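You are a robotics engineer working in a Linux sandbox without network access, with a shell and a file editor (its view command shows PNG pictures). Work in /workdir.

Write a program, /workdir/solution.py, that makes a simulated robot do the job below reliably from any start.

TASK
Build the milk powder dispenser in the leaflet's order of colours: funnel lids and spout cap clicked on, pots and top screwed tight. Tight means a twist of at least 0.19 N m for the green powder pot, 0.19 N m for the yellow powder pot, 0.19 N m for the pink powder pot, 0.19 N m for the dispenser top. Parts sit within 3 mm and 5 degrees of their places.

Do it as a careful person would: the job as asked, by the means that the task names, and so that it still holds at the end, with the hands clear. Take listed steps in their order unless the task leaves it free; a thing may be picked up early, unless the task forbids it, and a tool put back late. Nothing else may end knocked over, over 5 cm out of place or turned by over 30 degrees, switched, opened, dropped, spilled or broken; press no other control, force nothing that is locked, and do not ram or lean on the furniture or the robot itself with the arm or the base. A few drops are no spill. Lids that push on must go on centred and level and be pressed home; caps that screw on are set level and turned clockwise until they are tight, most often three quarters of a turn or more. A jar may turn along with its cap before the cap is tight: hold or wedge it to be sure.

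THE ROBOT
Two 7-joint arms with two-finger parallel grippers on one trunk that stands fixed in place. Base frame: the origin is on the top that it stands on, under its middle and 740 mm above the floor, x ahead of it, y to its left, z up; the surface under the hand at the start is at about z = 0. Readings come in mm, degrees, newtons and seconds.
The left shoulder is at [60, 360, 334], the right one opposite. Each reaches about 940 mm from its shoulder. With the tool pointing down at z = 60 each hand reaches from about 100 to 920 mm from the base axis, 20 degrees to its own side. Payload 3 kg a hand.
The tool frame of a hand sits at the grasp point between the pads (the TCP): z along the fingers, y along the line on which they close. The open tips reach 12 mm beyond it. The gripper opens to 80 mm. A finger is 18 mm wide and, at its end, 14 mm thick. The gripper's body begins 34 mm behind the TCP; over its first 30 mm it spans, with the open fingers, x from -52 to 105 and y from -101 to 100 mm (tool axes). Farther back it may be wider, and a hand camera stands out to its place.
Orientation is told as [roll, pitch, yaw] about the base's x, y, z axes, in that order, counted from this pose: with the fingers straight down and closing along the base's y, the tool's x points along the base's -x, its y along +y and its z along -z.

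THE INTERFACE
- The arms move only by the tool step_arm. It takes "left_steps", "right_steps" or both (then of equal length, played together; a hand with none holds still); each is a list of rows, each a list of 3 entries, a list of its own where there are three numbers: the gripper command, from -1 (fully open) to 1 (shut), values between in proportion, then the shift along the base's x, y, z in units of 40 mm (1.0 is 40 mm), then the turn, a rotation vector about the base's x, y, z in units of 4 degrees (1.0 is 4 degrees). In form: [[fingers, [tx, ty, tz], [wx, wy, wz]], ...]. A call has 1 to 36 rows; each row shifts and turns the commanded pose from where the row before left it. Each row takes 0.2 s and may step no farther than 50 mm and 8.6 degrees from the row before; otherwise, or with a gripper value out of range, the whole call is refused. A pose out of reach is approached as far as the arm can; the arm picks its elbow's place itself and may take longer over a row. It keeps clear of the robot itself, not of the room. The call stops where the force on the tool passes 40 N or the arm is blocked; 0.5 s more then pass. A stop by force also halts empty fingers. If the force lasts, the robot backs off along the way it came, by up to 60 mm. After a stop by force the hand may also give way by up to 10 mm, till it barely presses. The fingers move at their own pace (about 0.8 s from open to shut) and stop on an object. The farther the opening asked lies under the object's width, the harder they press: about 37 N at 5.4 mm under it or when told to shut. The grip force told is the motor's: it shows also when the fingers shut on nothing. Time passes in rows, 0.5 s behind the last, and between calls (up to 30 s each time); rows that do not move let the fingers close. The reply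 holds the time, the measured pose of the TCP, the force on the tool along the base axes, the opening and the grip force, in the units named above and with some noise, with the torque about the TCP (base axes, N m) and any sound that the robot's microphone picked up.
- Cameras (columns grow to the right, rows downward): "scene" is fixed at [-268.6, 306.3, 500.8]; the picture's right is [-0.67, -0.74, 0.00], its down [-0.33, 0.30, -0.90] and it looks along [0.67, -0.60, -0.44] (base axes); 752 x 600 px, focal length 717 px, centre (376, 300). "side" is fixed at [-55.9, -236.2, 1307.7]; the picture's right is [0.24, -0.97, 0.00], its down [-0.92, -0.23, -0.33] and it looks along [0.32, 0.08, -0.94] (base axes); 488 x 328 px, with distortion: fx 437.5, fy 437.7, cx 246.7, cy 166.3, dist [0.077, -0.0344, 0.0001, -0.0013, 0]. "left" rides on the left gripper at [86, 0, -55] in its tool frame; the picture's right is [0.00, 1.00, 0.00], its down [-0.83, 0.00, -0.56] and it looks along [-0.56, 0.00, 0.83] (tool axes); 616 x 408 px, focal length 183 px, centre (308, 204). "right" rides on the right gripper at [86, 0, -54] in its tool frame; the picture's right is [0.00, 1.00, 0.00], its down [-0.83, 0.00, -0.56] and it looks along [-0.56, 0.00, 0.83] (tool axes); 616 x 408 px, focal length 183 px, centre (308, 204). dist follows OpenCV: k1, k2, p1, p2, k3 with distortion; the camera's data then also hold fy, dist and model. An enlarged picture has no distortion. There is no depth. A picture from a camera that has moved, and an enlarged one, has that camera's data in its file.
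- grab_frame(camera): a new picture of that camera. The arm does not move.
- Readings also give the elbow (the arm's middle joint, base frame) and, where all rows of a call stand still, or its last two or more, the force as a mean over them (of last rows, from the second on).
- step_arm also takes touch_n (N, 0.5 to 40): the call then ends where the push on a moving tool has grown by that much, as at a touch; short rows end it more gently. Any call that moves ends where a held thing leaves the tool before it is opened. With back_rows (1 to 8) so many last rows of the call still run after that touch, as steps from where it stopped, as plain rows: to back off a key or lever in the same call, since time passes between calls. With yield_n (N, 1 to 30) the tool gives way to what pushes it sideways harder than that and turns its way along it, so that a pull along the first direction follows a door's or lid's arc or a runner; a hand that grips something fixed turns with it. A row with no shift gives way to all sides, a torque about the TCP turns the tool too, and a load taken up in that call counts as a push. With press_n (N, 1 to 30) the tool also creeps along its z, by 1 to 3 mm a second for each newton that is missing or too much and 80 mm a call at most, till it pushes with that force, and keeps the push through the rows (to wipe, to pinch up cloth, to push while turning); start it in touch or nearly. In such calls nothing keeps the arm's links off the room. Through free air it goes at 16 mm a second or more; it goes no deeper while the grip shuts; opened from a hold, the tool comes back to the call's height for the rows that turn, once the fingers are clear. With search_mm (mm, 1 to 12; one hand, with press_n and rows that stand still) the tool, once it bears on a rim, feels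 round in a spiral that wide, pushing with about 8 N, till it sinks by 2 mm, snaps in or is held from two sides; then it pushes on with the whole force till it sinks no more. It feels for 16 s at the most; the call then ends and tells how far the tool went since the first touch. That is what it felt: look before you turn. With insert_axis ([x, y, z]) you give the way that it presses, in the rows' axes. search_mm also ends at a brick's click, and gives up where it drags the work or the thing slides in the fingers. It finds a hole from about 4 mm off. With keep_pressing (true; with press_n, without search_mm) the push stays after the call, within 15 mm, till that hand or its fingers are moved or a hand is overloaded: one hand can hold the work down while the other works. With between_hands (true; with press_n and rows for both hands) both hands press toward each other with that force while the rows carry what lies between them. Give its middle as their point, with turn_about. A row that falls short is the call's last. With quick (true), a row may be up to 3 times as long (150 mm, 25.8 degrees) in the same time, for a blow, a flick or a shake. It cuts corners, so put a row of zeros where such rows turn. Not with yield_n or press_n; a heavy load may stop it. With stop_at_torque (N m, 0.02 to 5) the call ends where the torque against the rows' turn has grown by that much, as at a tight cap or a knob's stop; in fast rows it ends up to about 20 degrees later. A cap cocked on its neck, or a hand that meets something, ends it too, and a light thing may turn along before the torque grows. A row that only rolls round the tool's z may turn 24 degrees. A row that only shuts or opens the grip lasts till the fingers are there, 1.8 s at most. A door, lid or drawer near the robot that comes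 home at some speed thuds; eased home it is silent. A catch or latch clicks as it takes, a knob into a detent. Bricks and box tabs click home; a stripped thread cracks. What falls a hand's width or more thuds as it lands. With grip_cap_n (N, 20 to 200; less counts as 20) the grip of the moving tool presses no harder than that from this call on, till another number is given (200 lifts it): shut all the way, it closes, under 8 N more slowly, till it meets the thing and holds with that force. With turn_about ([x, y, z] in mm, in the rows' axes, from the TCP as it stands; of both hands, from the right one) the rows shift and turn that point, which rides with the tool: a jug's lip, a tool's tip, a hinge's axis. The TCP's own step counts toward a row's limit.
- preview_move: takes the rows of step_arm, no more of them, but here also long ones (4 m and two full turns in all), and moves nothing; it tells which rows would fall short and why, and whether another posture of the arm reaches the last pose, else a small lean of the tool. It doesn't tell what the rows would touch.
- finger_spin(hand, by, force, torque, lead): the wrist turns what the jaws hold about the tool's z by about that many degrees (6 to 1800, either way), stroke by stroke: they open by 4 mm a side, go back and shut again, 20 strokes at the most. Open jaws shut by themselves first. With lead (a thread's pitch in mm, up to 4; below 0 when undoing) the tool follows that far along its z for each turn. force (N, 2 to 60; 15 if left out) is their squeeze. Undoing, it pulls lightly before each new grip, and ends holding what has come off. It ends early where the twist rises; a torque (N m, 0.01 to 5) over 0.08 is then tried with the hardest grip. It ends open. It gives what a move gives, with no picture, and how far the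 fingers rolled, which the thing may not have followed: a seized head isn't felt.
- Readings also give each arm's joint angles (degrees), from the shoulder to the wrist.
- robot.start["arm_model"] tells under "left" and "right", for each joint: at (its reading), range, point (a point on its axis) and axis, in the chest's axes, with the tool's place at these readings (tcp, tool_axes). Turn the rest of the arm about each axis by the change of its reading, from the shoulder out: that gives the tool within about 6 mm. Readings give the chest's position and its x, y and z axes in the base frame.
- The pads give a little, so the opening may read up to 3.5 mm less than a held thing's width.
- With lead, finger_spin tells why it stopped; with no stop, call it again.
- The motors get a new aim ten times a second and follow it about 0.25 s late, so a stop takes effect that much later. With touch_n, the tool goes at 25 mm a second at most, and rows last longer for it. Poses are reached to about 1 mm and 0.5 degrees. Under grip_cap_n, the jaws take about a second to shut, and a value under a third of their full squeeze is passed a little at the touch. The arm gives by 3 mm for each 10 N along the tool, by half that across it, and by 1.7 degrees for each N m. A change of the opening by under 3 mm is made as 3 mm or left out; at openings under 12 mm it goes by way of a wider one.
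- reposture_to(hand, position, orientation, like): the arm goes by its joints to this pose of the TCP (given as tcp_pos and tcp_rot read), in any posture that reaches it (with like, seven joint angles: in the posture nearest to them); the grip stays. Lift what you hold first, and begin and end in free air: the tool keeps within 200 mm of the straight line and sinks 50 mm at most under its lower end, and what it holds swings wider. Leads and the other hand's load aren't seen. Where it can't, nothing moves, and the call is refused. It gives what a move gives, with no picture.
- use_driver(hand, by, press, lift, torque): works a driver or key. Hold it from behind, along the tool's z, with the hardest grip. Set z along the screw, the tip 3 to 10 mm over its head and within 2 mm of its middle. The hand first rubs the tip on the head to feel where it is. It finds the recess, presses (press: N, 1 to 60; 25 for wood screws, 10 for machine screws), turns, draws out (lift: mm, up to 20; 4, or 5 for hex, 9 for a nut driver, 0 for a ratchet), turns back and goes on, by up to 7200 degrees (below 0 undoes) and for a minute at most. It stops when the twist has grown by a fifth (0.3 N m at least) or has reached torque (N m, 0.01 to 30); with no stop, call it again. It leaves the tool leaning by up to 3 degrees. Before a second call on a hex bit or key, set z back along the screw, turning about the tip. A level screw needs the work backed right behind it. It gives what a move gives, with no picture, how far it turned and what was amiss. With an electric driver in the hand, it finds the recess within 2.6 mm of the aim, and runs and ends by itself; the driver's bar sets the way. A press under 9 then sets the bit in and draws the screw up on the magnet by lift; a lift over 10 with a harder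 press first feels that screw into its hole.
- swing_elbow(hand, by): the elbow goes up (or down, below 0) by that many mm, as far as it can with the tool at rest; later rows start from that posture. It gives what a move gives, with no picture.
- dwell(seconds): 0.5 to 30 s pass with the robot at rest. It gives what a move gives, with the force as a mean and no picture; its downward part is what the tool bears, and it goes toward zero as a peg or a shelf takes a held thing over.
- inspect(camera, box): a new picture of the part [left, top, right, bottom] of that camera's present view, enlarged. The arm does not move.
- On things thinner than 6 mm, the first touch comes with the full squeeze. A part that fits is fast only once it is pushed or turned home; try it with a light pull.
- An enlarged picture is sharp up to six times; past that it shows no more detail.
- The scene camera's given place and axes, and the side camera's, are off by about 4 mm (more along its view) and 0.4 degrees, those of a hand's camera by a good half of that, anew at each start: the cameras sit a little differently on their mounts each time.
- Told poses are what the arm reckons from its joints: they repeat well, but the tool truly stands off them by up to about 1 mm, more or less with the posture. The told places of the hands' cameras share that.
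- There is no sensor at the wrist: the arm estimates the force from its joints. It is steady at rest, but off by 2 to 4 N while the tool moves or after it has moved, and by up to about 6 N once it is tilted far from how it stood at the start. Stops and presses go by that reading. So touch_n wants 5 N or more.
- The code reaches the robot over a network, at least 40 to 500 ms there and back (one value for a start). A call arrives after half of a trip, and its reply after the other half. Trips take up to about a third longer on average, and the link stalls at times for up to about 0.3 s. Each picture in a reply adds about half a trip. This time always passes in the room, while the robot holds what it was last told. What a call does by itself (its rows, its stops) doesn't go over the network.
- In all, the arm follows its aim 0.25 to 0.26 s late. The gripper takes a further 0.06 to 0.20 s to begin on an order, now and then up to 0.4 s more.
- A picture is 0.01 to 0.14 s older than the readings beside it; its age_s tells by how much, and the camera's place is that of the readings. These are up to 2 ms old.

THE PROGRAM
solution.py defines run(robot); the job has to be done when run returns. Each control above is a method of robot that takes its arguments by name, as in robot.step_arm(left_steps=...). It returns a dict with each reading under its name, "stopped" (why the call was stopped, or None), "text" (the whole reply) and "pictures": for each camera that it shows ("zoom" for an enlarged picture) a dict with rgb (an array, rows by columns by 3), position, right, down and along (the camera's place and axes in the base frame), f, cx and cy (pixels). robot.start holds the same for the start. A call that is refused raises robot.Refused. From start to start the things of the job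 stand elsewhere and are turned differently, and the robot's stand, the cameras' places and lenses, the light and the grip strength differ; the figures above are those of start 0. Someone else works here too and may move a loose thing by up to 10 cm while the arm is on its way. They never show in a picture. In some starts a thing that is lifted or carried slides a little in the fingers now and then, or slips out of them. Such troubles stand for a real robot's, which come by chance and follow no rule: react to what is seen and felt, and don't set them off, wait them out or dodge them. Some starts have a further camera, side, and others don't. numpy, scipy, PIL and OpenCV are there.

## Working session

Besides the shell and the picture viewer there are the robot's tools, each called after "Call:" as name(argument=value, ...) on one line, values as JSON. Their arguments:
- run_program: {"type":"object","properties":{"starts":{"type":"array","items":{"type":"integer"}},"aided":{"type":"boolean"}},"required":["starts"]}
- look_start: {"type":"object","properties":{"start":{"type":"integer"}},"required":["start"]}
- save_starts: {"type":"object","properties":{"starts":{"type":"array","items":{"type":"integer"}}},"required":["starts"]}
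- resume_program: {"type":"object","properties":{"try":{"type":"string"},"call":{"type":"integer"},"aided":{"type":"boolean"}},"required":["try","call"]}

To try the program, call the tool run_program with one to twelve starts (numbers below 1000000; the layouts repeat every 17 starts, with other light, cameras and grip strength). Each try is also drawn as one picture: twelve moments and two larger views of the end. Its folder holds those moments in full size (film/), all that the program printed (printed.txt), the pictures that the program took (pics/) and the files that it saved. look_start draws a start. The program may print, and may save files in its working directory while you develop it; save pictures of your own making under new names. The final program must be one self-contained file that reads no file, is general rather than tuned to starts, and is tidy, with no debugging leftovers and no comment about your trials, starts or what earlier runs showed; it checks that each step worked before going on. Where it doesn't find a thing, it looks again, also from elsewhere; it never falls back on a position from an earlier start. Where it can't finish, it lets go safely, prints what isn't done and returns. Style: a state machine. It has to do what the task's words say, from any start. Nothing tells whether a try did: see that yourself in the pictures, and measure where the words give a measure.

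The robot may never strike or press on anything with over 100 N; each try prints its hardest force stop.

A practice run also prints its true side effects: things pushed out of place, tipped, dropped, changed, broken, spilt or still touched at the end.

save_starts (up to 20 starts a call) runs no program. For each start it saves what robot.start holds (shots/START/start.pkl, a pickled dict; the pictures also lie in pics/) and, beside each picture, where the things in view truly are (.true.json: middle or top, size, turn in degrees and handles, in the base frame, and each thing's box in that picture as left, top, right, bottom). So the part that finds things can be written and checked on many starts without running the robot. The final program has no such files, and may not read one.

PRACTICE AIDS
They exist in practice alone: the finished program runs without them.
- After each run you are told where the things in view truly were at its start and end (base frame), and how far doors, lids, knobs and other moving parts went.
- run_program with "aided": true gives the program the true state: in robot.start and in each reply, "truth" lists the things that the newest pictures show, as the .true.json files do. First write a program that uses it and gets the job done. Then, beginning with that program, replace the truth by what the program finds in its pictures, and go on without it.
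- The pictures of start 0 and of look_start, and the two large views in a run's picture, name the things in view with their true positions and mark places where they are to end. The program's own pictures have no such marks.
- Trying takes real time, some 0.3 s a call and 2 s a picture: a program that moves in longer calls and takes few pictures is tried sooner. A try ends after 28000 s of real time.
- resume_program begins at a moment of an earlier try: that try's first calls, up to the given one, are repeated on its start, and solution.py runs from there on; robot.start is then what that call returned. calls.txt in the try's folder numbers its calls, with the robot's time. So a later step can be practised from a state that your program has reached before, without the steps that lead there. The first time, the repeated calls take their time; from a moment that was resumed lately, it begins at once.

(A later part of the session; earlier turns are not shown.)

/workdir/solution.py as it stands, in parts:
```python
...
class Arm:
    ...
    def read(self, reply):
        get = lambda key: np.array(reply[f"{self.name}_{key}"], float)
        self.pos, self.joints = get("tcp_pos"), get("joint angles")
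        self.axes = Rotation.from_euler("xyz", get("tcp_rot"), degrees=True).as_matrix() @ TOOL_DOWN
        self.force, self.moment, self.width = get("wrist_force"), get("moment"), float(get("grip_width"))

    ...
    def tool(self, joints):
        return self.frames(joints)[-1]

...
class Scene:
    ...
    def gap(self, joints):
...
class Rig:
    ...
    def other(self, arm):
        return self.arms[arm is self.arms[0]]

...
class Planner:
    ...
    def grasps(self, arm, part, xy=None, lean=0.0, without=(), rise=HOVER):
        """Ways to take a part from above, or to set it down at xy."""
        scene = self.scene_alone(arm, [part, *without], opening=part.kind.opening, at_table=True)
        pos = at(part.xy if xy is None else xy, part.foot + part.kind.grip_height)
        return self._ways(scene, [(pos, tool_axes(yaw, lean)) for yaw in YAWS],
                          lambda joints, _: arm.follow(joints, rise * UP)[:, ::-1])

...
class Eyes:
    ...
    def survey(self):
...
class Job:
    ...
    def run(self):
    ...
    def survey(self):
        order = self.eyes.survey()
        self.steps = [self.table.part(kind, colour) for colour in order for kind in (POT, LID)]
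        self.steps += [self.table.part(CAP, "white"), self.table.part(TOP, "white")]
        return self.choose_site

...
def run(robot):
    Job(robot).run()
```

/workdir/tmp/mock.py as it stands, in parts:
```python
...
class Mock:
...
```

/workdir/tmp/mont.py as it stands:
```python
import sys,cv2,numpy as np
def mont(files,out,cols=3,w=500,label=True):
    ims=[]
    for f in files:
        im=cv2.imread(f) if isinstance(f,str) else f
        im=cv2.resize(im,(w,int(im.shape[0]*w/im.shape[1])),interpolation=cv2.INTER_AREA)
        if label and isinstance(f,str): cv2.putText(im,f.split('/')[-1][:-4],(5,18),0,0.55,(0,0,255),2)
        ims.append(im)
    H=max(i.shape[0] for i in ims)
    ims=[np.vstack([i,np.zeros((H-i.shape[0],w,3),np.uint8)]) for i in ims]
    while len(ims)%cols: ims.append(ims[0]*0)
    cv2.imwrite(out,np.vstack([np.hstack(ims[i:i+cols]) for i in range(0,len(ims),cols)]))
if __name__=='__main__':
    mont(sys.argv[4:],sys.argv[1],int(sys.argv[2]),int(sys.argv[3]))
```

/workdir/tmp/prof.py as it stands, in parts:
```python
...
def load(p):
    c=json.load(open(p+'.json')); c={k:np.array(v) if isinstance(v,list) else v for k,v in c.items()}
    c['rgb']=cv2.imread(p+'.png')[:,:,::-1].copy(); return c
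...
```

```bash
cd /workdir && cat src/60_job.py tmp/eyes_truth.py tmp/build_truth.sh tmp/mock.py
```

```text
# ----------------------------------------------------------------------- job

TWIST_NEEDED = 0.19
TWIST_AIMED = 0.45


class Job:
    """The state machine. Each state does one thing, checks it and names the next state."""

    def __init__(self, robot):
        self.rig = Rig(robot)
        self.table = Table()
        self.plan = Planner(self.rig, self.table)
        self.eyes = Eyes(self.rig, self.table, self.plan)
        self.steps = []
        self.site = None
        self.arm = None
        self.offset = self.tilt = None
        self.troubles = {}

    @property
    def part(self):
        return self.steps[len(self.table.stack)]

    def run(self):
        state = self.survey
        while state:
            try:
                state = state()
            except Trouble as trouble:
                print(f"{state.__name__}: {trouble}")
                raise

    # -- shared moves

    def go(self, choice, *later):
        """Has the other arm make way, then travels to the start of the chosen path."""
        arm = choice.arm
        postures = [*np.linspace(arm.joints, choice.path[0], 5)[1:], *choice.path[::3], *later]
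        other = self.rig.other(arm)
        away = self.plan.way_out(other, np.concatenate([arm.all_balls(joints) for joints in postures]))
        if away is not None:
            self.rig.travel(self.plan.scene(other), away)
        self.rig.travel(self.plan.scene(arm), choice.path[0])

    def tool_pose(self, foot, axes):
        """The tool's pose that sets the held part upright with its foot there, turned about as given."""
        up = axes @ self.tilt
        swing = np.cross(up, UP)
        axes = rot_vec(unit(swing) * np.degrees(np.arctan2(norm(swing), up @ UP))) @ axes
        return foot - axes @ self.offset, axes

    def let_go(self, arm, kind):
        self.rig.grip(arm, kind.opening)
        arm.load = np.zeros((0, 4))
        self.table.held = None

    def ease(self, arm):
        """Takes the push off, so that the hand stays put when it opens."""
        self.rig.step(arm, rows=5, press_n=2.0)

    # -- states

    def survey(self):
        order = self.eyes.survey()
        self.steps = [self.table.part(kind, colour) for colour in order for kind in (POT, LID)]
        self.steps += [self.table.part(CAP, "white"), self.table.part(TOP, "white")]
        return self.choose_site

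    def choose_site(self):
        base = self.steps[0]
        self.site = self.plan.site(self.steps)
        if norm(self.site - base.xy) < 1:
            self.table.stack.append(base)
        return self.approach

    def approach(self):
        part = self.part
        ways = [way for arm in self.rig.arms for way in self.plan.grasps(arm, part)[:1]]
        if not ways:
            raise Trouble(f"no hand can reach the {part.name}")
        way = max(ways, key=lambda w: w.score)
        self.arm = way.arm
        if abs(self.arm.opening - part.kind.opening) > 1:
            self.rig.grip(self.arm, part.kind.opening)
        self.go(way)
        return self.grasp

    def grasp(self):
        arm, part = self.arm, self.part
        planned = part.xy
        if not self.eyes.locate(arm, part) or norm(part.xy - planned) > 8:
            return self.approach
        axes = tool_axes(np.degrees(np.arctan2(-arm.axes[1, 0], -arm.axes[0, 0])))
        pos = at(part.xy, part.kind.grip_height)
        self.rig.move(arm, pos + (part.top + 18 - pos[2]) * UP, axes)
        if self.rig.move(arm, pos, axes, pace=5.0, touch_n=9.0, may_stop=True):
            raise Trouble(f"the fingers met something over the {part.name}")
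        self.rig.settle(arm, pos, axes, within=0.7)
        self.rig.grip(arm, 0.0)
        if abs(arm.width - part.kind.grip_width + 1) > 5:
            raise Trouble(f"the fingers shut to {arm.width} mm on the {part.name}")
        self.table.held = part
        self.offset, self.tilt = arm.axes.T @ (at(part.xy, 0) - arm.pos), arm.axes.T @ UP
        arm.load = load_balls(part.kind.radius, self.offset[2], self.offset[2] - part.kind.height)
        self.eyes.in_hand(arm, part, self.offset, self.tilt)
        self.rig.step(arm, HOVER * UP, pace=12.0)
        return self.carry if self.table.stack else self.set_base

    def set_base(self):
        arm, part = self.arm, self.part
        ways = self.plan.grasps(arm, part, self.site)
        if not ways:
            raise Trouble("the place to build on is out of reach")
        self.go(ways[0])
        self.offset, self.tilt = self.eyes.in_hand(arm, part, self.offset, self.tilt)
        pos, axes = self.tool_pose(at(self.site, 0), ways[0].axes)
        self.rig.move(arm, pos + 6 * UP, axes, pace=12.0)
        self.rig.step(arm, -10 * UP, pace=1.0, touch_n=6.0, may_stop=True)
        part.xy = (arm.pos + arm.axes @ self.offset)[:2]
        self.let_go(arm, part.kind)
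        self.table.stack.append(part)
        self.rig.step(arm, HOVER * UP)
        return self.approach

    def carry(self):
        arm, part = self.arm, self.part
        seat = self.table.seat_of(part)
        ways = self.plan.fittings(arm, part, seat.xy, seat.foot + part.kind.lands)
        if not ways:
            raise Trouble(f"the {arm.name} hand cannot bring the {part.name} onto the stack")
        self.go(ways[0])
        return self.set_on

    def set_on(self):
        arm, part = self.arm, self.part
        seat = self.table.seat_of(part)
        planned = seat.xy
        self.offset, self.tilt = self.eyes.in_hand(arm, part, self.offset, self.tilt)
        if not self.eyes.locate_stack(arm) or norm(seat.xy - planned) > 15:
            return self.carry
        lands = seat.foot + part.kind.lands
        pos, axes = self.tool_pose(at(seat.xy, lands), arm.axes)
        self.rig.move(arm, pos + (self.table.stack[-1].top + 8 - lands) * UP, axes, pace=12.0)
        self.rig.settle(arm, pos + 9 * UP, axes)
        self.rig.sounds.clear()
        self.rig.step(arm, -14 * UP, pace=1.0, touch_n=6.0, may_stop=True)
        foot = (arm.pos + arm.axes @ self.offset)[2]
        print(f"{part.name} landed at {foot - seat.foot:.1f}")
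        if foot > lands + 2.5:
            raise Trouble(f"the {part.name} sits {foot - lands:.1f} mm too high")
        return self.screw if part.kind.screws else self.click

    def mounted(self):
        arm, part = self.arm, self.part
        part.foot = self.table.seat_of(part).foot + part.kind.seats
        self.table.stack.append(part)
        self.table.move_stack(arm.pos + arm.axes @ self.offset)
        self.let_go(arm, part.kind)

    def click(self):
        arm, part = self.arm, self.part
        for force in (14.0, 30.0, 30.0):
            if not self.rig.heard("snap", "click"):
                self.rig.step(arm, rows=8, press_n=force, may_stop=True)
        self.ease(arm)
        print(f"{part.name} pressed to {(arm.pos + arm.axes @ self.offset)[2] - self.table.seat_of(part).foot:.1f}", self.rig.sounds)
        if not self.rig.heard("snap", "click"):
            raise Trouble(f"the {part.name} did not click")
        self.mounted()
        return self.withdraw

    def screw(self):
        arm, part = self.arm, self.part
        start = arm.pos[2]
        for stroke in range(3):
            if stroke:
                self.rig.grip(arm, part.kind.opening)
                self.rig.step(arm, turn=STROKE * UP, spin=20.0)
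                self.rig.grip(arm, 0.0)
            self.rig.step(arm, turn=-STROKE * UP, press_n=12.0 if stroke < 2 else 24.0)
            self.ease(arm)
            print(f"{part.name} stroke {stroke} sank {start - arm.pos[2]:.1f}", self.rig.sounds)
            self.eyes.debug(part)
        self.mounted()
        return self.tighten

    def tighten(self):
        arm, part = self.arm, self.table.stack[-1]
        holder = self.rig.other(arm)
        for roll, lift, way in self.plan.hold(arm, part):
            break
        else:
            raise Trouble("the other hand cannot reach the lid")
        print("hold", roll, lift, way.score, way.path[0].round())
        self.rig.step(arm, turn=roll * UP, spin=20.0)
        if holder.opening < 80:
            self.rig.grip(holder, 80.0)
        self.rig.travel(self.plan.scene(holder), way.path[0])
        self.rig.grip(arm, 0.0)
        before = arm.pos
        if lift:
            self.rig.step(arm, lift * UP, pace=10.0)
        pos = at(arm.pos, part.foot - HOLD_BELOW + arm.pos[2] - before[2])
        self.rig.move(holder, pos - 40 * way.axes[:, 2], way.axes, pace=12.0)
        self.rig.move(holder, pos, way.axes, pace=8.0)
        self.rig.settle(holder, pos, way.axes, within=0.7)
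        self.rig.grip(holder, 0.0)
        zero, twists = holder.moment[2], []
        for _ in range(int(TWIST_ROOM / 2)):
            self.rig.step(arm, turn=-2 * UP)
            twists.append(round(zero - holder.moment[2], 2))
            if twists[-1] >= TWIST_AIMED:
                break
        print(f"{part.name} twists {twists}", holder.width, holder.force, arm.force, self.rig.sounds)
        self.eyes.debug(part)
        self.rig.grip(holder, 80.0)
        self.rig.step(holder, -STANDOFF * way.axes[:, 2], pace=12.0)
        if lift:
            self.rig.step(arm, (before[2] + 5 - arm.pos[2]) * UP, pace=10.0)
            self.rig.step(arm, -9 * UP, pace=1.0, touch_n=6.0, may_stop=True)
        self.table.move_stack(arm.pos)
        self.rig.grip(arm, part.kind.opening)
        return self.withdraw

    def withdraw(self):
        self.rig.step(self.arm, HOVER * UP)
        self.eyes.locate_stack(self.arm)
        return self.approach if len(self.table.stack) < len(self.steps) else None


def run(robot):
    Job(robot).run()

import pickle, time
class Eyes:
    """Development stand-in: true positions, while saving the pictures that vision will use."""
    def __init__(self, rig, table, plan):
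        self.rig, self.table, self.plan = rig, table, plan
        self.T = {}; self.n = 0; self.log = []; self.calls = 0
        self.note(rig.robot.start)
        call = rig.call
        def spy(control, **k):
            r = call(control, **k); self.note(r); self.calls += 1
            extra = [l for l in r['text'].split('\n') if 'heard' in l or 'reach' in l or 'left the' in l or 'slid' in l or 'slip' in l]
            if extra and control != 'inspect': print('   call', self.calls, control, [e[:200] for e in extra])
            return r
        rig.call = spy
    def note(self, r):
        for t in r.get('truth', []): self.T[t['name']] = t
    def shot(self, tag, arm, box=None, part=None):
        r = self.rig.call('inspect', camera=arm.name, box=[float(x) for x in box]) if box is not None else self.rig.call('grab_frame', camera=arm.name)
        c = r['pictures']['zoom' if box is not None else arm.name]
        d = dict(c); d['rgb'] = cv2.imencode('.png', c['rgb'])[1]
        self.log.append(dict(tag=tag, arm=arm.name, cam=d, part=part and part.name, truth=dict(self.T), joints={a.name: a.joints for a in self.rig.arms}, width={a.name: a.width for a in self.rig.arms}, pos=arm.pos, axes=arm.axes, stack=[p.name for p in self.table.stack], held=self.table.held and self.table.held.name))
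        pickle.dump(self.log[-1], open(f'shot_{len(self.log):03d}.pkl', 'wb'))
        return c
    def zoom(self, tag, arm, P, size, part):
        eye = arm.pos + arm.axes @ [86, 0, -55]; d = (P - eye) @ arm.axes
        z = d @ [-.563, 0, .826]; u = 308 + 183.4 * d[1] / z; v = 204 + 183.4 * (d @ [-.826, 0, -.563]) / z
        h = max(34, size * 183.4 / z); v = np.clip(v, h, 408 - h)
        return self.shot(tag, arm, [u - 1.51 * h, v - h, u + 1.51 * h, v + h], part)
    def sync(self):
        for p in self.table.loose():
            if p.name in self.T:
                xy = np.array(self.T[p.name]['centre'][:2])
                if p.xy is not None and norm(xy - p.xy) > 2: print('   MOVED', p.name, p.xy, self.T[p.name])
                p.xy = xy
    def survey(self):
        L = self.T['dispenser leaflet']; self.table.leaflet = Leaflet(np.array(L['centre'][:2]), L['yaw']); self.sync()
        right, left = self.rig.arms
        for arm in self.rig.arms: self.rig.step(arm, (480 - arm.pos[2]) * UP, pace=35.0)
        self.rig.move(left, np.array([380., 90, 480]), pace=35.0)
        self.rig.move(right, np.array([330., -400, 480]), pace=35.0)
        for arm in self.rig.arms: self.shot('survey', arm)
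        self.zoom('survey', left, np.array([*L['centre'][:2], 130.]), 260, None)
        for arm, turn in ((right, 100), (left, -130)):
            self.rig.step(arm, turn=turn * UP, spin=20.0); self.shot('survey', arm)
        return COLOURS
    def locate(self, arm, part):
        self.shot('hover', arm, None, part); self.sync()
        self.zoom('locate', arm, at(part.xy, part.kind.height / 2), 50, part)
        return True
    def in_hand(self, arm, part, offset, tilt):
        self.zoom('hand', arm, arm.pos + arm.axes @ (offset + tilt * part.kind.height / 2), 50, part)
        t = self.T[part.name]
        c = arm.axes.T @ (np.array(t['centre']) - arm.pos); e = c - (offset + tilt * part.kind.height / 2)
        if norm(e) > 1.8 or t['tilt']: print('   SLID', part.name, e.round(1), t['tilt'], arm.width)
        return (offset + e * [1, 0, 1] if norm(e) > 1.8 else offset), tilt
    def locate_stack(self, arm):
        top = self.table.stack[-1]
        self.zoom('stack', arm, at(top.xy, top.top - 15), 55, top)
        xy = np.array(self.T[top.name]['centre'][:2])
        if norm(xy - top.xy) > 2.5: print('   STACK MOVED', top.xy, xy)
        self.table.move_stack(xy)
        return True
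    def debug(self, part):
        self.rig.call('grab_frame', camera='side')
        seat = self.table.seat_of(part); a, b, c = self.T[part.name], self.T[seat.name], self.T[self.table.stack[0].name]
        print('      rel', (a['yaw'] - b['yaw']) % 360, 'z', a['foot_top_z'][0] - b['foot_top_z'][0], 'base', c['centre'], c['yaw'], c['tilt'])
cd /workdir; cat src/00_head.py src/10_arm.py src/15_parts.py src/20_room.py src/30_rig.py src/40_plan.py tmp/eyes_truth.py src/60_job.py > solution.py
"""Kinematic stand-in for the robot, to test planning without the simulator."""
import sys,pickle,glob,json,time,os,copy
import numpy as np
class Mock:
    class Refused(Exception): pass
    def __init__(s,ns,i,things=None):
        s.ns=ns; st=pickle.load(open(f'/workdir/shots/{i}/start.pkl','rb'))
        s.T={}
        for f in glob.glob(f'/workdir/shots/{i}/pics/*.true.json'):
            for t in json.load(open(f))['things']: s.T[t['name']]=t
        if things: things(s.T)
        s.A={h:ns['Arm'](h,st) for h in('left','right')}; s.J={h:a.joints for h,a in s.A.items()}; s.W={'left':80.,'right':80.}
        s.held={}; s.tw=0; s.n=0; s.stack=[]; s.travel=0
        s.start=dict(st,truth=list(copy.deepcopy(s.T).values()))
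    def reply(s,text='',stopped=None):
        ns=s.ns; r={'text':text,'stopped':stopped,'truth':list(copy.deepcopy(s.T).values()),'pictures':{}}; s.n+=1
        for h,a in s.A.items():
            p,R=a.tool(s.J[h]); r.update({h+'_tcp_pos':p,h+'_tcp_rot':ns['Rotation'].from_matrix(R@ns['TOOL_DOWN']).as_euler('xyz',degrees=True),h+'_joint angles':s.J[h],h+'_wrist_force':[0,0,0],h+'_moment':[0,0,-s.tw],h+'_grip_width':s.W[h]})
        return r
    def setj(s,h,J):
        d=s.A[h].tool(J)[0]-s.A[h].tool(s.J[h])[0]; s.J[h]=J
        if s.held.get(h):
            for n in (s.stack if s.held[h] in s.stack and len(s.stack)>1 else [s.held[h]]): s.T[n]['centre']=list(np.array(s.T[n]['centre'])+d)
    def step_arm(s,left_steps=None,right_steps=None,**k):
        h='left' if left_steps else 'right'; rows=left_steps or right_steps; a=s.A[h]
        sh=np.sum([r[1] for r in rows],0)*40; tu=np.sum([r[2] for r in rows],0)*4; w=(1-rows[0][0])*40; text=''; stop=None
        p,R=a.tool(s.J[h])
        if w<1 and s.W[h]>w and not s.held.get(h) and abs(R[2,2])>.5:
            n=min(s.T,key=lambda n:np.linalg.norm(np.array(s.T[n]['centre'])-p)+(0 if not s.stack or n not in s.stack[:-1] else 99)); s.held[h]=n; s.W[h]=49 if 'lid' in n else s.T[n]['size'][0]
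        elif w<1 and abs(R[2,2])<.5: s.W[h]=58
        elif w>1: s.W[h]=w; s.held[h]=None; s.tw=0
        if abs(tu[2]+2)<.01: s.tw+=.2
        if 'touch_n' in k and s.held.get(h):
            n=s.held[h]; t=s.T[n]; foot=t['centre'][2]-t['size'][2]/2
            if n in s.stack or not s.stack and 'pot' in n: floor=s.stack.index(n)//2*54 if n in s.stack else 0
            else:
                if not s.stack: s.stack.append('blue powder pot')
                b=[m for m in s.stack if ('pot' if 'lid' in n else 'lid') in m][-1]; floor=s.T[b]['centre'][2]-s.T[b]['size'][2]/2+(47 if 'lid' in n else 19 if 'cap' in n else 13.4)
            if foot+sh[2]<floor: sh[2]=floor-foot; stop='touch'; s.pending=n
        if k.get('press_n',0)>5 and s.held.get(h):
            n=s.held[h]
            if n not in s.stack:
                sh[2]-=1 if 'lid' in n else 1.5 if 'cap' in n else 5.4; text='heard: snap' if 'lid' in n or 'cap' in n else ''
                s.setj(h,a.follow(s.J[h],sh)[-1]); sh=sh*0; s.stack.append(n)
        path=a.follow(s.J[h],sh,tu)
        if a.slack(path).min()<0: text='out of reach'
        s.setj(h,path[-1])
        if stop and not s.stack: s.stack.append(s.pending)
        return s.reply(text,stop)
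    def reposture_to(s,hand,position,orientation,like):
        s.travel+=1; s.setj(hand,np.array(like)); return s.reply()
    def pic(s,key):
        r=s.reply(); r['pictures']={key:{'rgb':np.zeros((4,4,3),np.uint8)}}; return r
    def grab_frame(s,camera): return s.pic(camera)
    def inspect(s,camera,box): return s.pic('zoom')
    def dwell(s,seconds): return s.reply()
if __name__=='__main__':
    import io,contextlib,warnings,traceback
    warnings.simplefilter('ignore')
    src=open('/workdir/solution.py').read(); os.makedirs('/tmp/mock',exist_ok=True); os.chdir('/tmp/mock')
    for i in map(int,sys.argv[1:]):
        ns={'__name__':'__main__'}; exec(src,ns); m=Mock(ns,i); t=time.time(); out=io.StringIO(); err=''
        try:
            with contextlib.redirect_stdout(out): j=ns['Job'](m); j.run()
        except Exception as e: err=traceback.format_exc()[-600:] if 'Trouble' not in type(e).__name__ else str(e)
        print(i,'%.0fs'%(time.time()-t),'calls',m.n,'travel',m.travel,'site',j.site,len(j.table.stack),err,[l[5:22] for l in out.getvalue().split('\n') if l.startswith('hold')],flush=True)
```

View /workdir/start0/pics/000_scene.png

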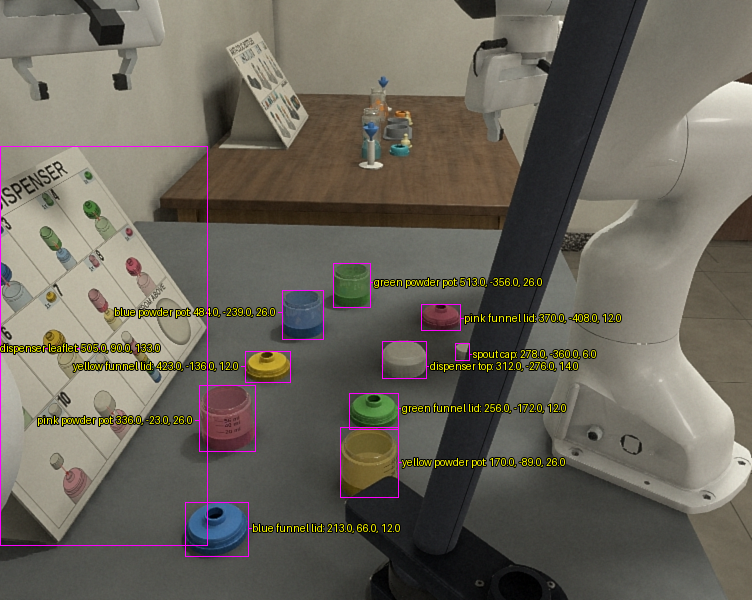

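```bash
cd /workdir && python3 - <<'E'
import json,glob,numpy as np
for i in range(17):
    T={}
    for f in glob.glob(f'shots/{i}/pics/*.true.json'):
        for t in json.load(open(f))['things']: T[t['name']]=t
    print(i,' '.join(f"{n.split()[0][0]}{n.split()[-1][0]}({t['centre'][0]:.0f},{t['centre'][1]:.0f})" for n,t in sorted(T.items())), 'yaw',T['dispenser leaflet']['yaw'], len(glob.glob(f'shots/{i}/pics/*.true.json')))
E
```

```text
0 bl(213,66) bp(484,-239) dl(505,90) dt(312,-276) gl(256,-172) gp(513,-356) pl(370,-408) pp(336,-23) sc(278,-360) yl(423,-136) yp(170,-89) yaw -49.0 4
1 bl(310,-314) bp(202,-92) dl(498,93) dt(247,59) gl(404,-169) gp(455,-479) pl(368,-408) pp(517,-219) sc(106,38) yl(176,-213) yp(58,98) yaw -58.0 4
2 bl(273,65) bp(154,-219) dl(592,16) dt(318,-213) gl(262,-280) gp(476,-384) pl(436,-252) pp(320,-66) sc(73,-157) yl(230,-173) yp(156,-10) yaw -54.0 4
3 bl(229,159) bp(489,-266) dl(536,-5) dt(142,5) gl(327,-251) gp(620,-551) pl(490,-472) pp(424,-356) sc(418,-178) yl(201,-96) yp(127,-212) yaw -43.0 4
4 bl(332,-184) bp(41,-168) dl(587,-245) dt(175,49) gl(130,-45) gp(290,-345) pl(231,-232) pp(309,-97) sc(415,-194) yl(528,117) yp(207,217) yaw -87.0 4
5 bl(167,-243) bp(283,-322) dl(493,57) dt(321,-209) gl(419,-248) gp(627,-363) pl(580,-263) pp(401,-87) sc(273,-108) yl(169,-23) yp(142,113) yaw -42.0 4
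6 bl(188,-156) bp(346,-264) dl(527,7) dt(407,-172) gl(292,-352) gp(437,-442) pl(645,-478) pp(519,-294) sc(264,-170) yl(62,180) yp(192,84) yaw -44.0 4
7 bl(-114,136) bp(240,-269) dl(592,14) dt(194,-167) gl(416,-331) gp(502,-185) pl(352,-207) pp(299,-1) sc(93,-202) yl(300,-128) yp(152,68) yaw -37.0 4
8 bl(123,44) bp(428,-190) dl(560,71) dt(122,-193) gl(563,-376) gp(658,-294) pl(314,-164) pp(342,-34) sc(280,124) yl(223,-57) yp(41,188) yaw -47.0 4
9 bl(317,-129) bp(426,-110) dl(521,71) dt(167,-282) gl(311,-287) gp(591,-356) pl(488,-193) pp(438,-487) sc(101,-87) yl(163,-12) yp(154,135) yaw -40.0 4
10 bl(295,-195) bp(288,90) dl(565,49) dt(189,-247) gl(408,-77) gp(488,-228) pl(380,-252) pp(528,-473) sc(227,-134) yl(134,-63) yp(162,151) yaw -47.0 4
11 bl(114,204) bp(259,-236) dl(557,-11) dt(288,6) gl(228,-407) gp(672,-314) pl(438,-463) pp(224,-92) sc(364,-197) yl(419,-87) yp(100,-168) yaw -45.0 4
12 bl(104,182) bp(379,-277) dl(516,114) dt(392,-156) gl(567,-384) gp(644,-265) pl(482,-213) pp(237,-263) sc(72,-227) yl(229,-29) yp(207,149) yaw -47.0 4
13 bl(144,-191) bp(261,-145) dl(496,60) dt(37,158) gl(305,-6) gp(381,-297) pl(496,-367) pp(594,-471) sc(232,-251) yl(217,70) yp(100,83) yaw -48.0 4
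14 bl(-109,191) bp(220,-203) dl(515,116) dt(190,-4) gl(479,-105) gp(489,-274) pl(271,-342) pp(586,-365) sc(388,-245) yl(273,113) yp(117,78) yaw -43.0 4
15 bl(510,345) bp(217,-60) dl(601,-105) dt(184,83) gl(350,-178) gp(257,-317) pl(144,-178) pp(382,-330) sc(346,99) yl(405,-87) yp(295,339) yaw -96.0 4
16 bl(120,160) bp(202,-259) dl(477,122) dt(137,-50) gl(400,-243) gp(584,-469) pl(496,-291) pp(343,-54) sc(298,-250) yl(489,-159) yp(240,71) yaw -35.0 4
```

```bash
cd /workdir && cat > tmp/diag.py <<'E'
import sys,pickle,warnings; sys.path.insert(0,'/workdir/tmp'); warnings.simplefilter('ignore')
from mock import *
src=open('/workdir/solution.py').read(); os.makedirs('/tmp/mock',exist_ok=True); os.chdir('/tmp/mock')
for i in map(int,sys.argv[1:]):
    ns={'__name__':'__main__'}; exec(src,ns); m=Mock(ns,i); j=ns['Job'](m); j.survey()
    out=[]
    for k,p in enumerate(j.steps):
        r=[]
        for arm in j.rig.arms:
            w=j.plan.grasps(arm,p,without=j.steps[:k])
            r.append(w[0].score if w else -99)
        if max(r)<8:
            ll=[]
            for lean in (-30,-15,15,30):
                ll.append([round(w[0].score) if (w:=j.plan.grasps(arm,p,lean=lean,without=j.steps[:k])) else None for arm in j.rig.arms])
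            out.append(f'{p.name} {p.xy} {np.round(r)} {ll}')
    print(i,out,flush=True)
E
export OPENBLAS_NUM_THREADS=1; (python3 tmp/diag.py 0 1 2 3 4 5 6 7 8 > /tmp/a.txt &  python3 tmp/diag.py 9 10 11 12 13 14 15 16 > /tmp/b.txt; wait); cat /tmp/a.txt /tmp/b.txt
```

```text
0 []
1 ['yellow powder pot [58. 98.] [ 3. -2.] [[12, 7], [-2, 0], [13, 10], [12, 6]]', 'spout cap [106.  38.] [-99 -99] [[None, None], [None, None], [None, None], [None, None]]']
2 []
3 ['yellow powder pot [ 127. -212.] [-99.   3.] [[None, 18], [6, 13], [10, 20], [None, 18]]', 'dispenser top [142.   5.] [2. 4.] [[8, 12], [3, 7], [17, 18], [1, 2]]']
4 ['blue powder pot [  41. -168.] [-99.   4.] [[5, 15], [10, 14], [10, 12], [3, 15]]', 'green funnel lid [130. -45.] [-2.  4.] [[10, 16], [2, 6], [10, 14], [1, 3]]']
5 ['blue funnel lid [ 167. -243.] [-99 -99] [[-5, 18], [9, 13], [12, 19], [-12, 2]]']
6 []
7 ['spout cap [  93. -202.] [1. 3.] [[-5, 18], [9, 15], [10, 19], [None, None]]']
8 ['blue funnel lid [123.  44.] [-99 -99] [[7, 5], [1, 2], [6, 6], [1, 3]]', 'yellow powder pot [ 41. 188.] [  7. -99.] [[15, 1], [12, 12], [14, 12], [14, None]]']
9 ['spout cap [101. -87.] [2. 7.] [[10, 17], [5, 9], [16, 19], [None, None]]', 'dispenser top [ 167. -282.] [-99 -99] [[-8, -6], [None, None], [5, 9], [-13, 0]]']
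10 []
11 ['blue funnel lid [114. 204.] [  3. -99.] [[15, -13], [15, 12], [16, 13], [-1, None]]', 'green funnel lid [ 228. -407.] [  1. -99.] [[2, 4], [13, None], [13, None], [-7, -5]]']
12 ['spout cap [  72. -227.] [-99 -99] [[None, None], [None, None], [4, 10], [None, None]]']
13 ['yellow powder pot [100.  83.] [ 3. -2.] [[14, 8], [7, 5], [15, 12], [13, 12]]']
14 []
15 []
16 []
```

```bash
cd /workdir && cat > tmp/diag2.py <<'E'
import sys,pickle,warnings,io,contextlib; sys.path.insert(0,'/workdir/tmp'); warnings.simplefilter('ignore')
from mock import *
src=open('/workdir/solution.py').read(); os.makedirs('/tmp/mock',exist_ok=True); os.chdir('/tmp/mock')
np.set_printoptions(precision=0,suppress=True,linewidth=200)
for i in map(int,sys.argv[1:]):
    ns={'__name__':'__main__'}; exec(src,ns); m=Mock(ns,i); j=ns['Job'](m)
    route=ns['Scene'].route
    def spy(s,a,b):
        t=time.time(); r=route(s,a,b)
        if r is None:
            print(i,'FAIL',s.arm.name,a,b,s.arm.tool(a)[0],s.arm.tool(b)[0],'other',j.rig.other(s.arm).pos,j.rig.other(s.arm).joints,time.time()-t,file=sys.stderr)
            print(s.gap(np.linspace(a,b,25)),file=sys.stderr)
        return r
    ns['Scene'].route=spy
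    try:
        with contextlib.redirect_stdout(io.StringIO()): j.run()
    except Exception as e: print(e)
print(j.rig.arms[0].low,j.rig.arms[0].high)
for i in range(17):
    st=pickle.load(open(f'/workdir/shots/{i}/start.pkl','rb')); print(i,st['left_tcp_pos'],st['left_tcp_rot'],st['right_tcp_pos'],st['right_tcp_rot'],st['pictures']['scene']['position'])
E
export OPENBLAS_NUM_THREADS=1; python3 tmp/diag2.py 1 7
```

```text
no free way for the left arm
no free way for the left arm
[-164.  -99. -164.    6. -164.  -33. -209.] [164.  99. 164. 174. 164. 179. 119.]
0 [568.1, -9.4, 360.6] [0.0, 0.0, 0.0] [375.3, -557.6, 266.3] [0.0, 0.0, 0.0] [-269.  306.  501.]
1 [485.9, 4.1, 260.6] [-0.1, 0.0, 0.1] [434.0, -423.9, 331.3] [0.0, -0.1, 0.1] [ 432. -984.  515.]
2 [629.0, -41.3, 323.8] [0.0, 0.0, 0.0] [378.8, -420.8, 326.1] [0.0, 0.0, 0.0] [-376.  291.  317.]
3 [485.1, -0.2, 344.5] [0.0, 0.0, 0.0] [394.6, -455.2, 347.2] [0.0, 0.0, 0.0] [  732. -1527.   546.]
4 [484.1, -32.2, 293.0] [0.1, 0.0, -0.1] [363.3, -565.4, 284.4] [0.0, 0.0, 0.0] [ 431. 1059.  658.]
5 [484.6, -27.9, 356.7] [0.0, 0.0, 0.0] [367.6, -438.4, 356.5] [0.0, 0.0, 0.0] [  521. -1071.   416.]
6 [598.3, -81.5, 303.8] [0.0, 0.0, 0.0] [361.8, -398.4, 284.2] [0.0, 0.0, 0.0] [  305. -1100.   578.]
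7 [579.5, -34.5, 362.7] [0.0, 0.0, -0.1] [390.5, -546.5, 259.5] [0.0, 0.0, 0.0] [ 482. -975.  384.]
8 [533.2, 171.2, 316.7] [0.0, 0.0, 0.0] [523.5, -300.8, 346.7] [0.0, 0.0, 0.1] [ 418. -960.  482.]
9 [542.0, 23.2, 282.7] [-0.1, -0.1, 0.0] [366.0, -382.7, 347.4] [0.0, 0.0, 0.0] [  548. -1054.   452.]
10 [484.0, 29.1, 365.5] [-0.1, 0.0, 0.0] [443.9, -345.2, 299.5] [0.0, 0.0, 0.1] [-525.  -47.  508.]
11 [531.2, -54.1, 312.8] [0.1, -0.1, 0.0] [379.1, -584.6, 279.7] [0.0, 0.0, 0.0] [  711. -1360.   609.]
12 [538.8, -85.1, 284.1] [0.0, 0.0, 0.1] [330.9, -419.0, 337.3] [-0.1, 0.0, -0.1] [-927.  205.  461.]
13 [485.0, -2.4, 264.4] [0.0, 0.0, 0.1] [381.7, -531.8, 312.7] [0.0, 0.0, 0.0] [  678. -1028.   329.]
14 [547.5, -5.4, 269.7] [0.0, 0.0, 0.0] [348.1, -489.5, 329.4] [0.0, 0.0, 0.0] [ 633. -920.  475.]
15 [544.8, 141.8, 323.0] [0.0, 0.0, 0.0] [444.1, -341.2, 331.3] [0.0, 0.0, -0.1] [ 451. -880.  450.]
16 [557.9, -42.8, 360.6] [0.0, 0.0, 0.0] [390.5, -472.6, 311.5] [0.0, 0.0, 0.2] [  794. -1000.   390.]1 FAIL left [ 57. -38.  -1. 120.  -1.  98.   1.] [ 128.   26.  -46.  161. -141.   78. -167.] [249.  90. 560.] [274. -34. 144.] other [320. -80. 144.] [-21. -18.  75. 158.  35.  32.  42.] 1.291640043258667
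[101.  93.  85.  78.  72.  62.  42.  18. -13. -48. -57. -60. -80. -97. -93. -78. -58. -40. -37. -35. -30. -46. -34. -12.   8.]
7 FAIL left [ 52.  27.   0. 120.  -0.  33. -53.] [ 78.  24.  62. 151. 128. -27. -53.] [ 420. -100.   96.] [-114.  136.   81.] other [ 586. -552.  420.] [ 51.  -1. -70. 106.  -1.  74.   1.] 1.620727300643921
[ 30.  23.  32.  50.  48.  50.  51.  36.  31.  30.  32.  15.  -1. -26. -48. -60. -64. -75. -73. -62. -48. -32. -14.   3.  21.]
```

```bash
cd /workdir && python3 tmp/mont.py tmp/m.png 2 616 shots/0/pics/000_left.png shots/0/pics/000_right.png shots/8/pics/000_left.png shots/15/pics/000_right.png; cat runs/010_start0/printed.txt | tail -30; ls runs/010_start0 runs/010_start0/pics | head -50
```

```text
held yaw 0.0 rel 102.0 lid-pot 246.0 pot -13.0 MR -0.26 ML -0.09  []
turn yaw -4.7 rel 98.0 lid-pot 246.0 pot -13.0 MR -0.13 ML -0.09  []
turn yaw -9.7 rel 93.0 lid-pot 246.0 pot -13.0 MR -0.17 ML -0.08  []
turn yaw -14.8 rel 87.0 lid-pot 246.0 pot -13.0 MR -0.04 ML -0.2  []
turn yaw -19.8 rel 82.0 lid-pot 246.0 pot -13.0 MR -0.16 ML -0.21  []
turn yaw -24.7 rel 78.0 lid-pot 245.0 pot -13.0 MR -0.14 ML -0.27  []
turn yaw -29.9 rel 75.0 lid-pot 243.0 pot -13.0 MR -0.07 ML -0.32  []
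turn yaw -34.7 rel 73.0 lid-pot 241.0 pot -13.0 MR -0.04 ML -0.23  []
turn yaw -39.7 rel 70.0 lid-pot 239.0 pot -13.0 MR -0.07 ML -0.15  []
turn yaw -44.7 rel 68.0 lid-pot 236.0 pot -13.0 MR 0.03 ML -0.13  []
turn yaw -49.7 rel 66.0 lid-pot 232.0 pot -13.0 MR 0.1 ML -0.16  []
turn yaw -54.6 rel 65.0 lid-pot 229.0 pot -13.0 MR -0.08 ML -0.13  []
turn yaw -59.6 rel 63.0 lid-pot 226.0 pot -13.0 MR 0.15 ML -0.18  []
turn yaw -64.6 rel 61.0 lid-pot 222.0 pot -13.0 MR 0.09 ML -0.24  []
turn yaw -69.7 rel 59.0 lid-pot 219.0 pot -13.0 MR 0.04 ML -0.23  []
turn yaw -74.7 rel 58.0 lid-pot 215.0 pot -13.0 MR -0.01 ML -0.28  []
turn yaw -79.7 rel 57.0 lid-pot 212.0 pot -13.0 MR 0.03 ML -0.18  []
dwell yaw -79.7 rel 56.0 lid-pot 212.0 pot -13.0 MR 0.04 ML -0.2  []
dwell yaw -79.8 rel 56.0 lid-pot 212.0 pot -13.0 MR 0.05 ML -0.17  []
dwell yaw -79.8 rel 56.0 lid-pot 212.0 pot -13.0 MR 0.06 ML -0.18  []
back yaw -75.6 rel 58.0 lid-pot 214.0 pot -12.0 MR -0.03 ML 0.08  []
back yaw -70.3 rel 59.0 lid-pot 218.0 pot -12.0 MR -0.32 ML -0.08  []
back yaw -65.3 rel 60.0 lid-pot 222.0 pot -12.0 MR -0.39 ML -0.05  []
back yaw -60.5 rel 62.0 lid-pot 225.0 pot -12.0 MR -0.21 ML -0.08  []
back yaw -55.6 rel 63.0 lid-pot 229.0 pot -12.0 MR -0.29 ML -0.16  []
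back yaw -50.4 rel 65.0 lid-pot 232.0 pot -12.0 MR -0.15 ML -0.06  []
back yaw -45.2 rel 66.0 lid-pot 236.0 pot -12.0 MR -0.36 ML 0.02  []
back yaw -40.5 rel 69.0 lid-pot 238.0 pot -12.0 MR -0.39 ML -0.03  []
free yaw -40.0 rel 69.0 lid-pot 238.0 pot -12.0 MR -0.32 ML -0.09  []
runs/010_start0:
calls.txt
film
film.png
pics
printed.txt
solution.py

runs/010_start0/pics:
098_side.json
098_side.png
100_side.json
100_side.png
102_side.json
102_side.png
104_side.json
104_side.png
106_side.json
106_side.png
109_side.json
109_side.png
111_side.json
111_side.png
113_side.json
113_side.png
115_side.json
115_side.png
117_side.json
117_side.png
120_side.json
120_side.png
122_side.json
122_side.png
124_side.json
124_side.png
126_side.json
126_side.png
128_side.json
128_side.png
131_side.json
131_side.png
133_side.json
133_side.png
135_side.json
135_side.png
137_side.json
137_side.png
140_side.json
140_side.png
142_side.json
```

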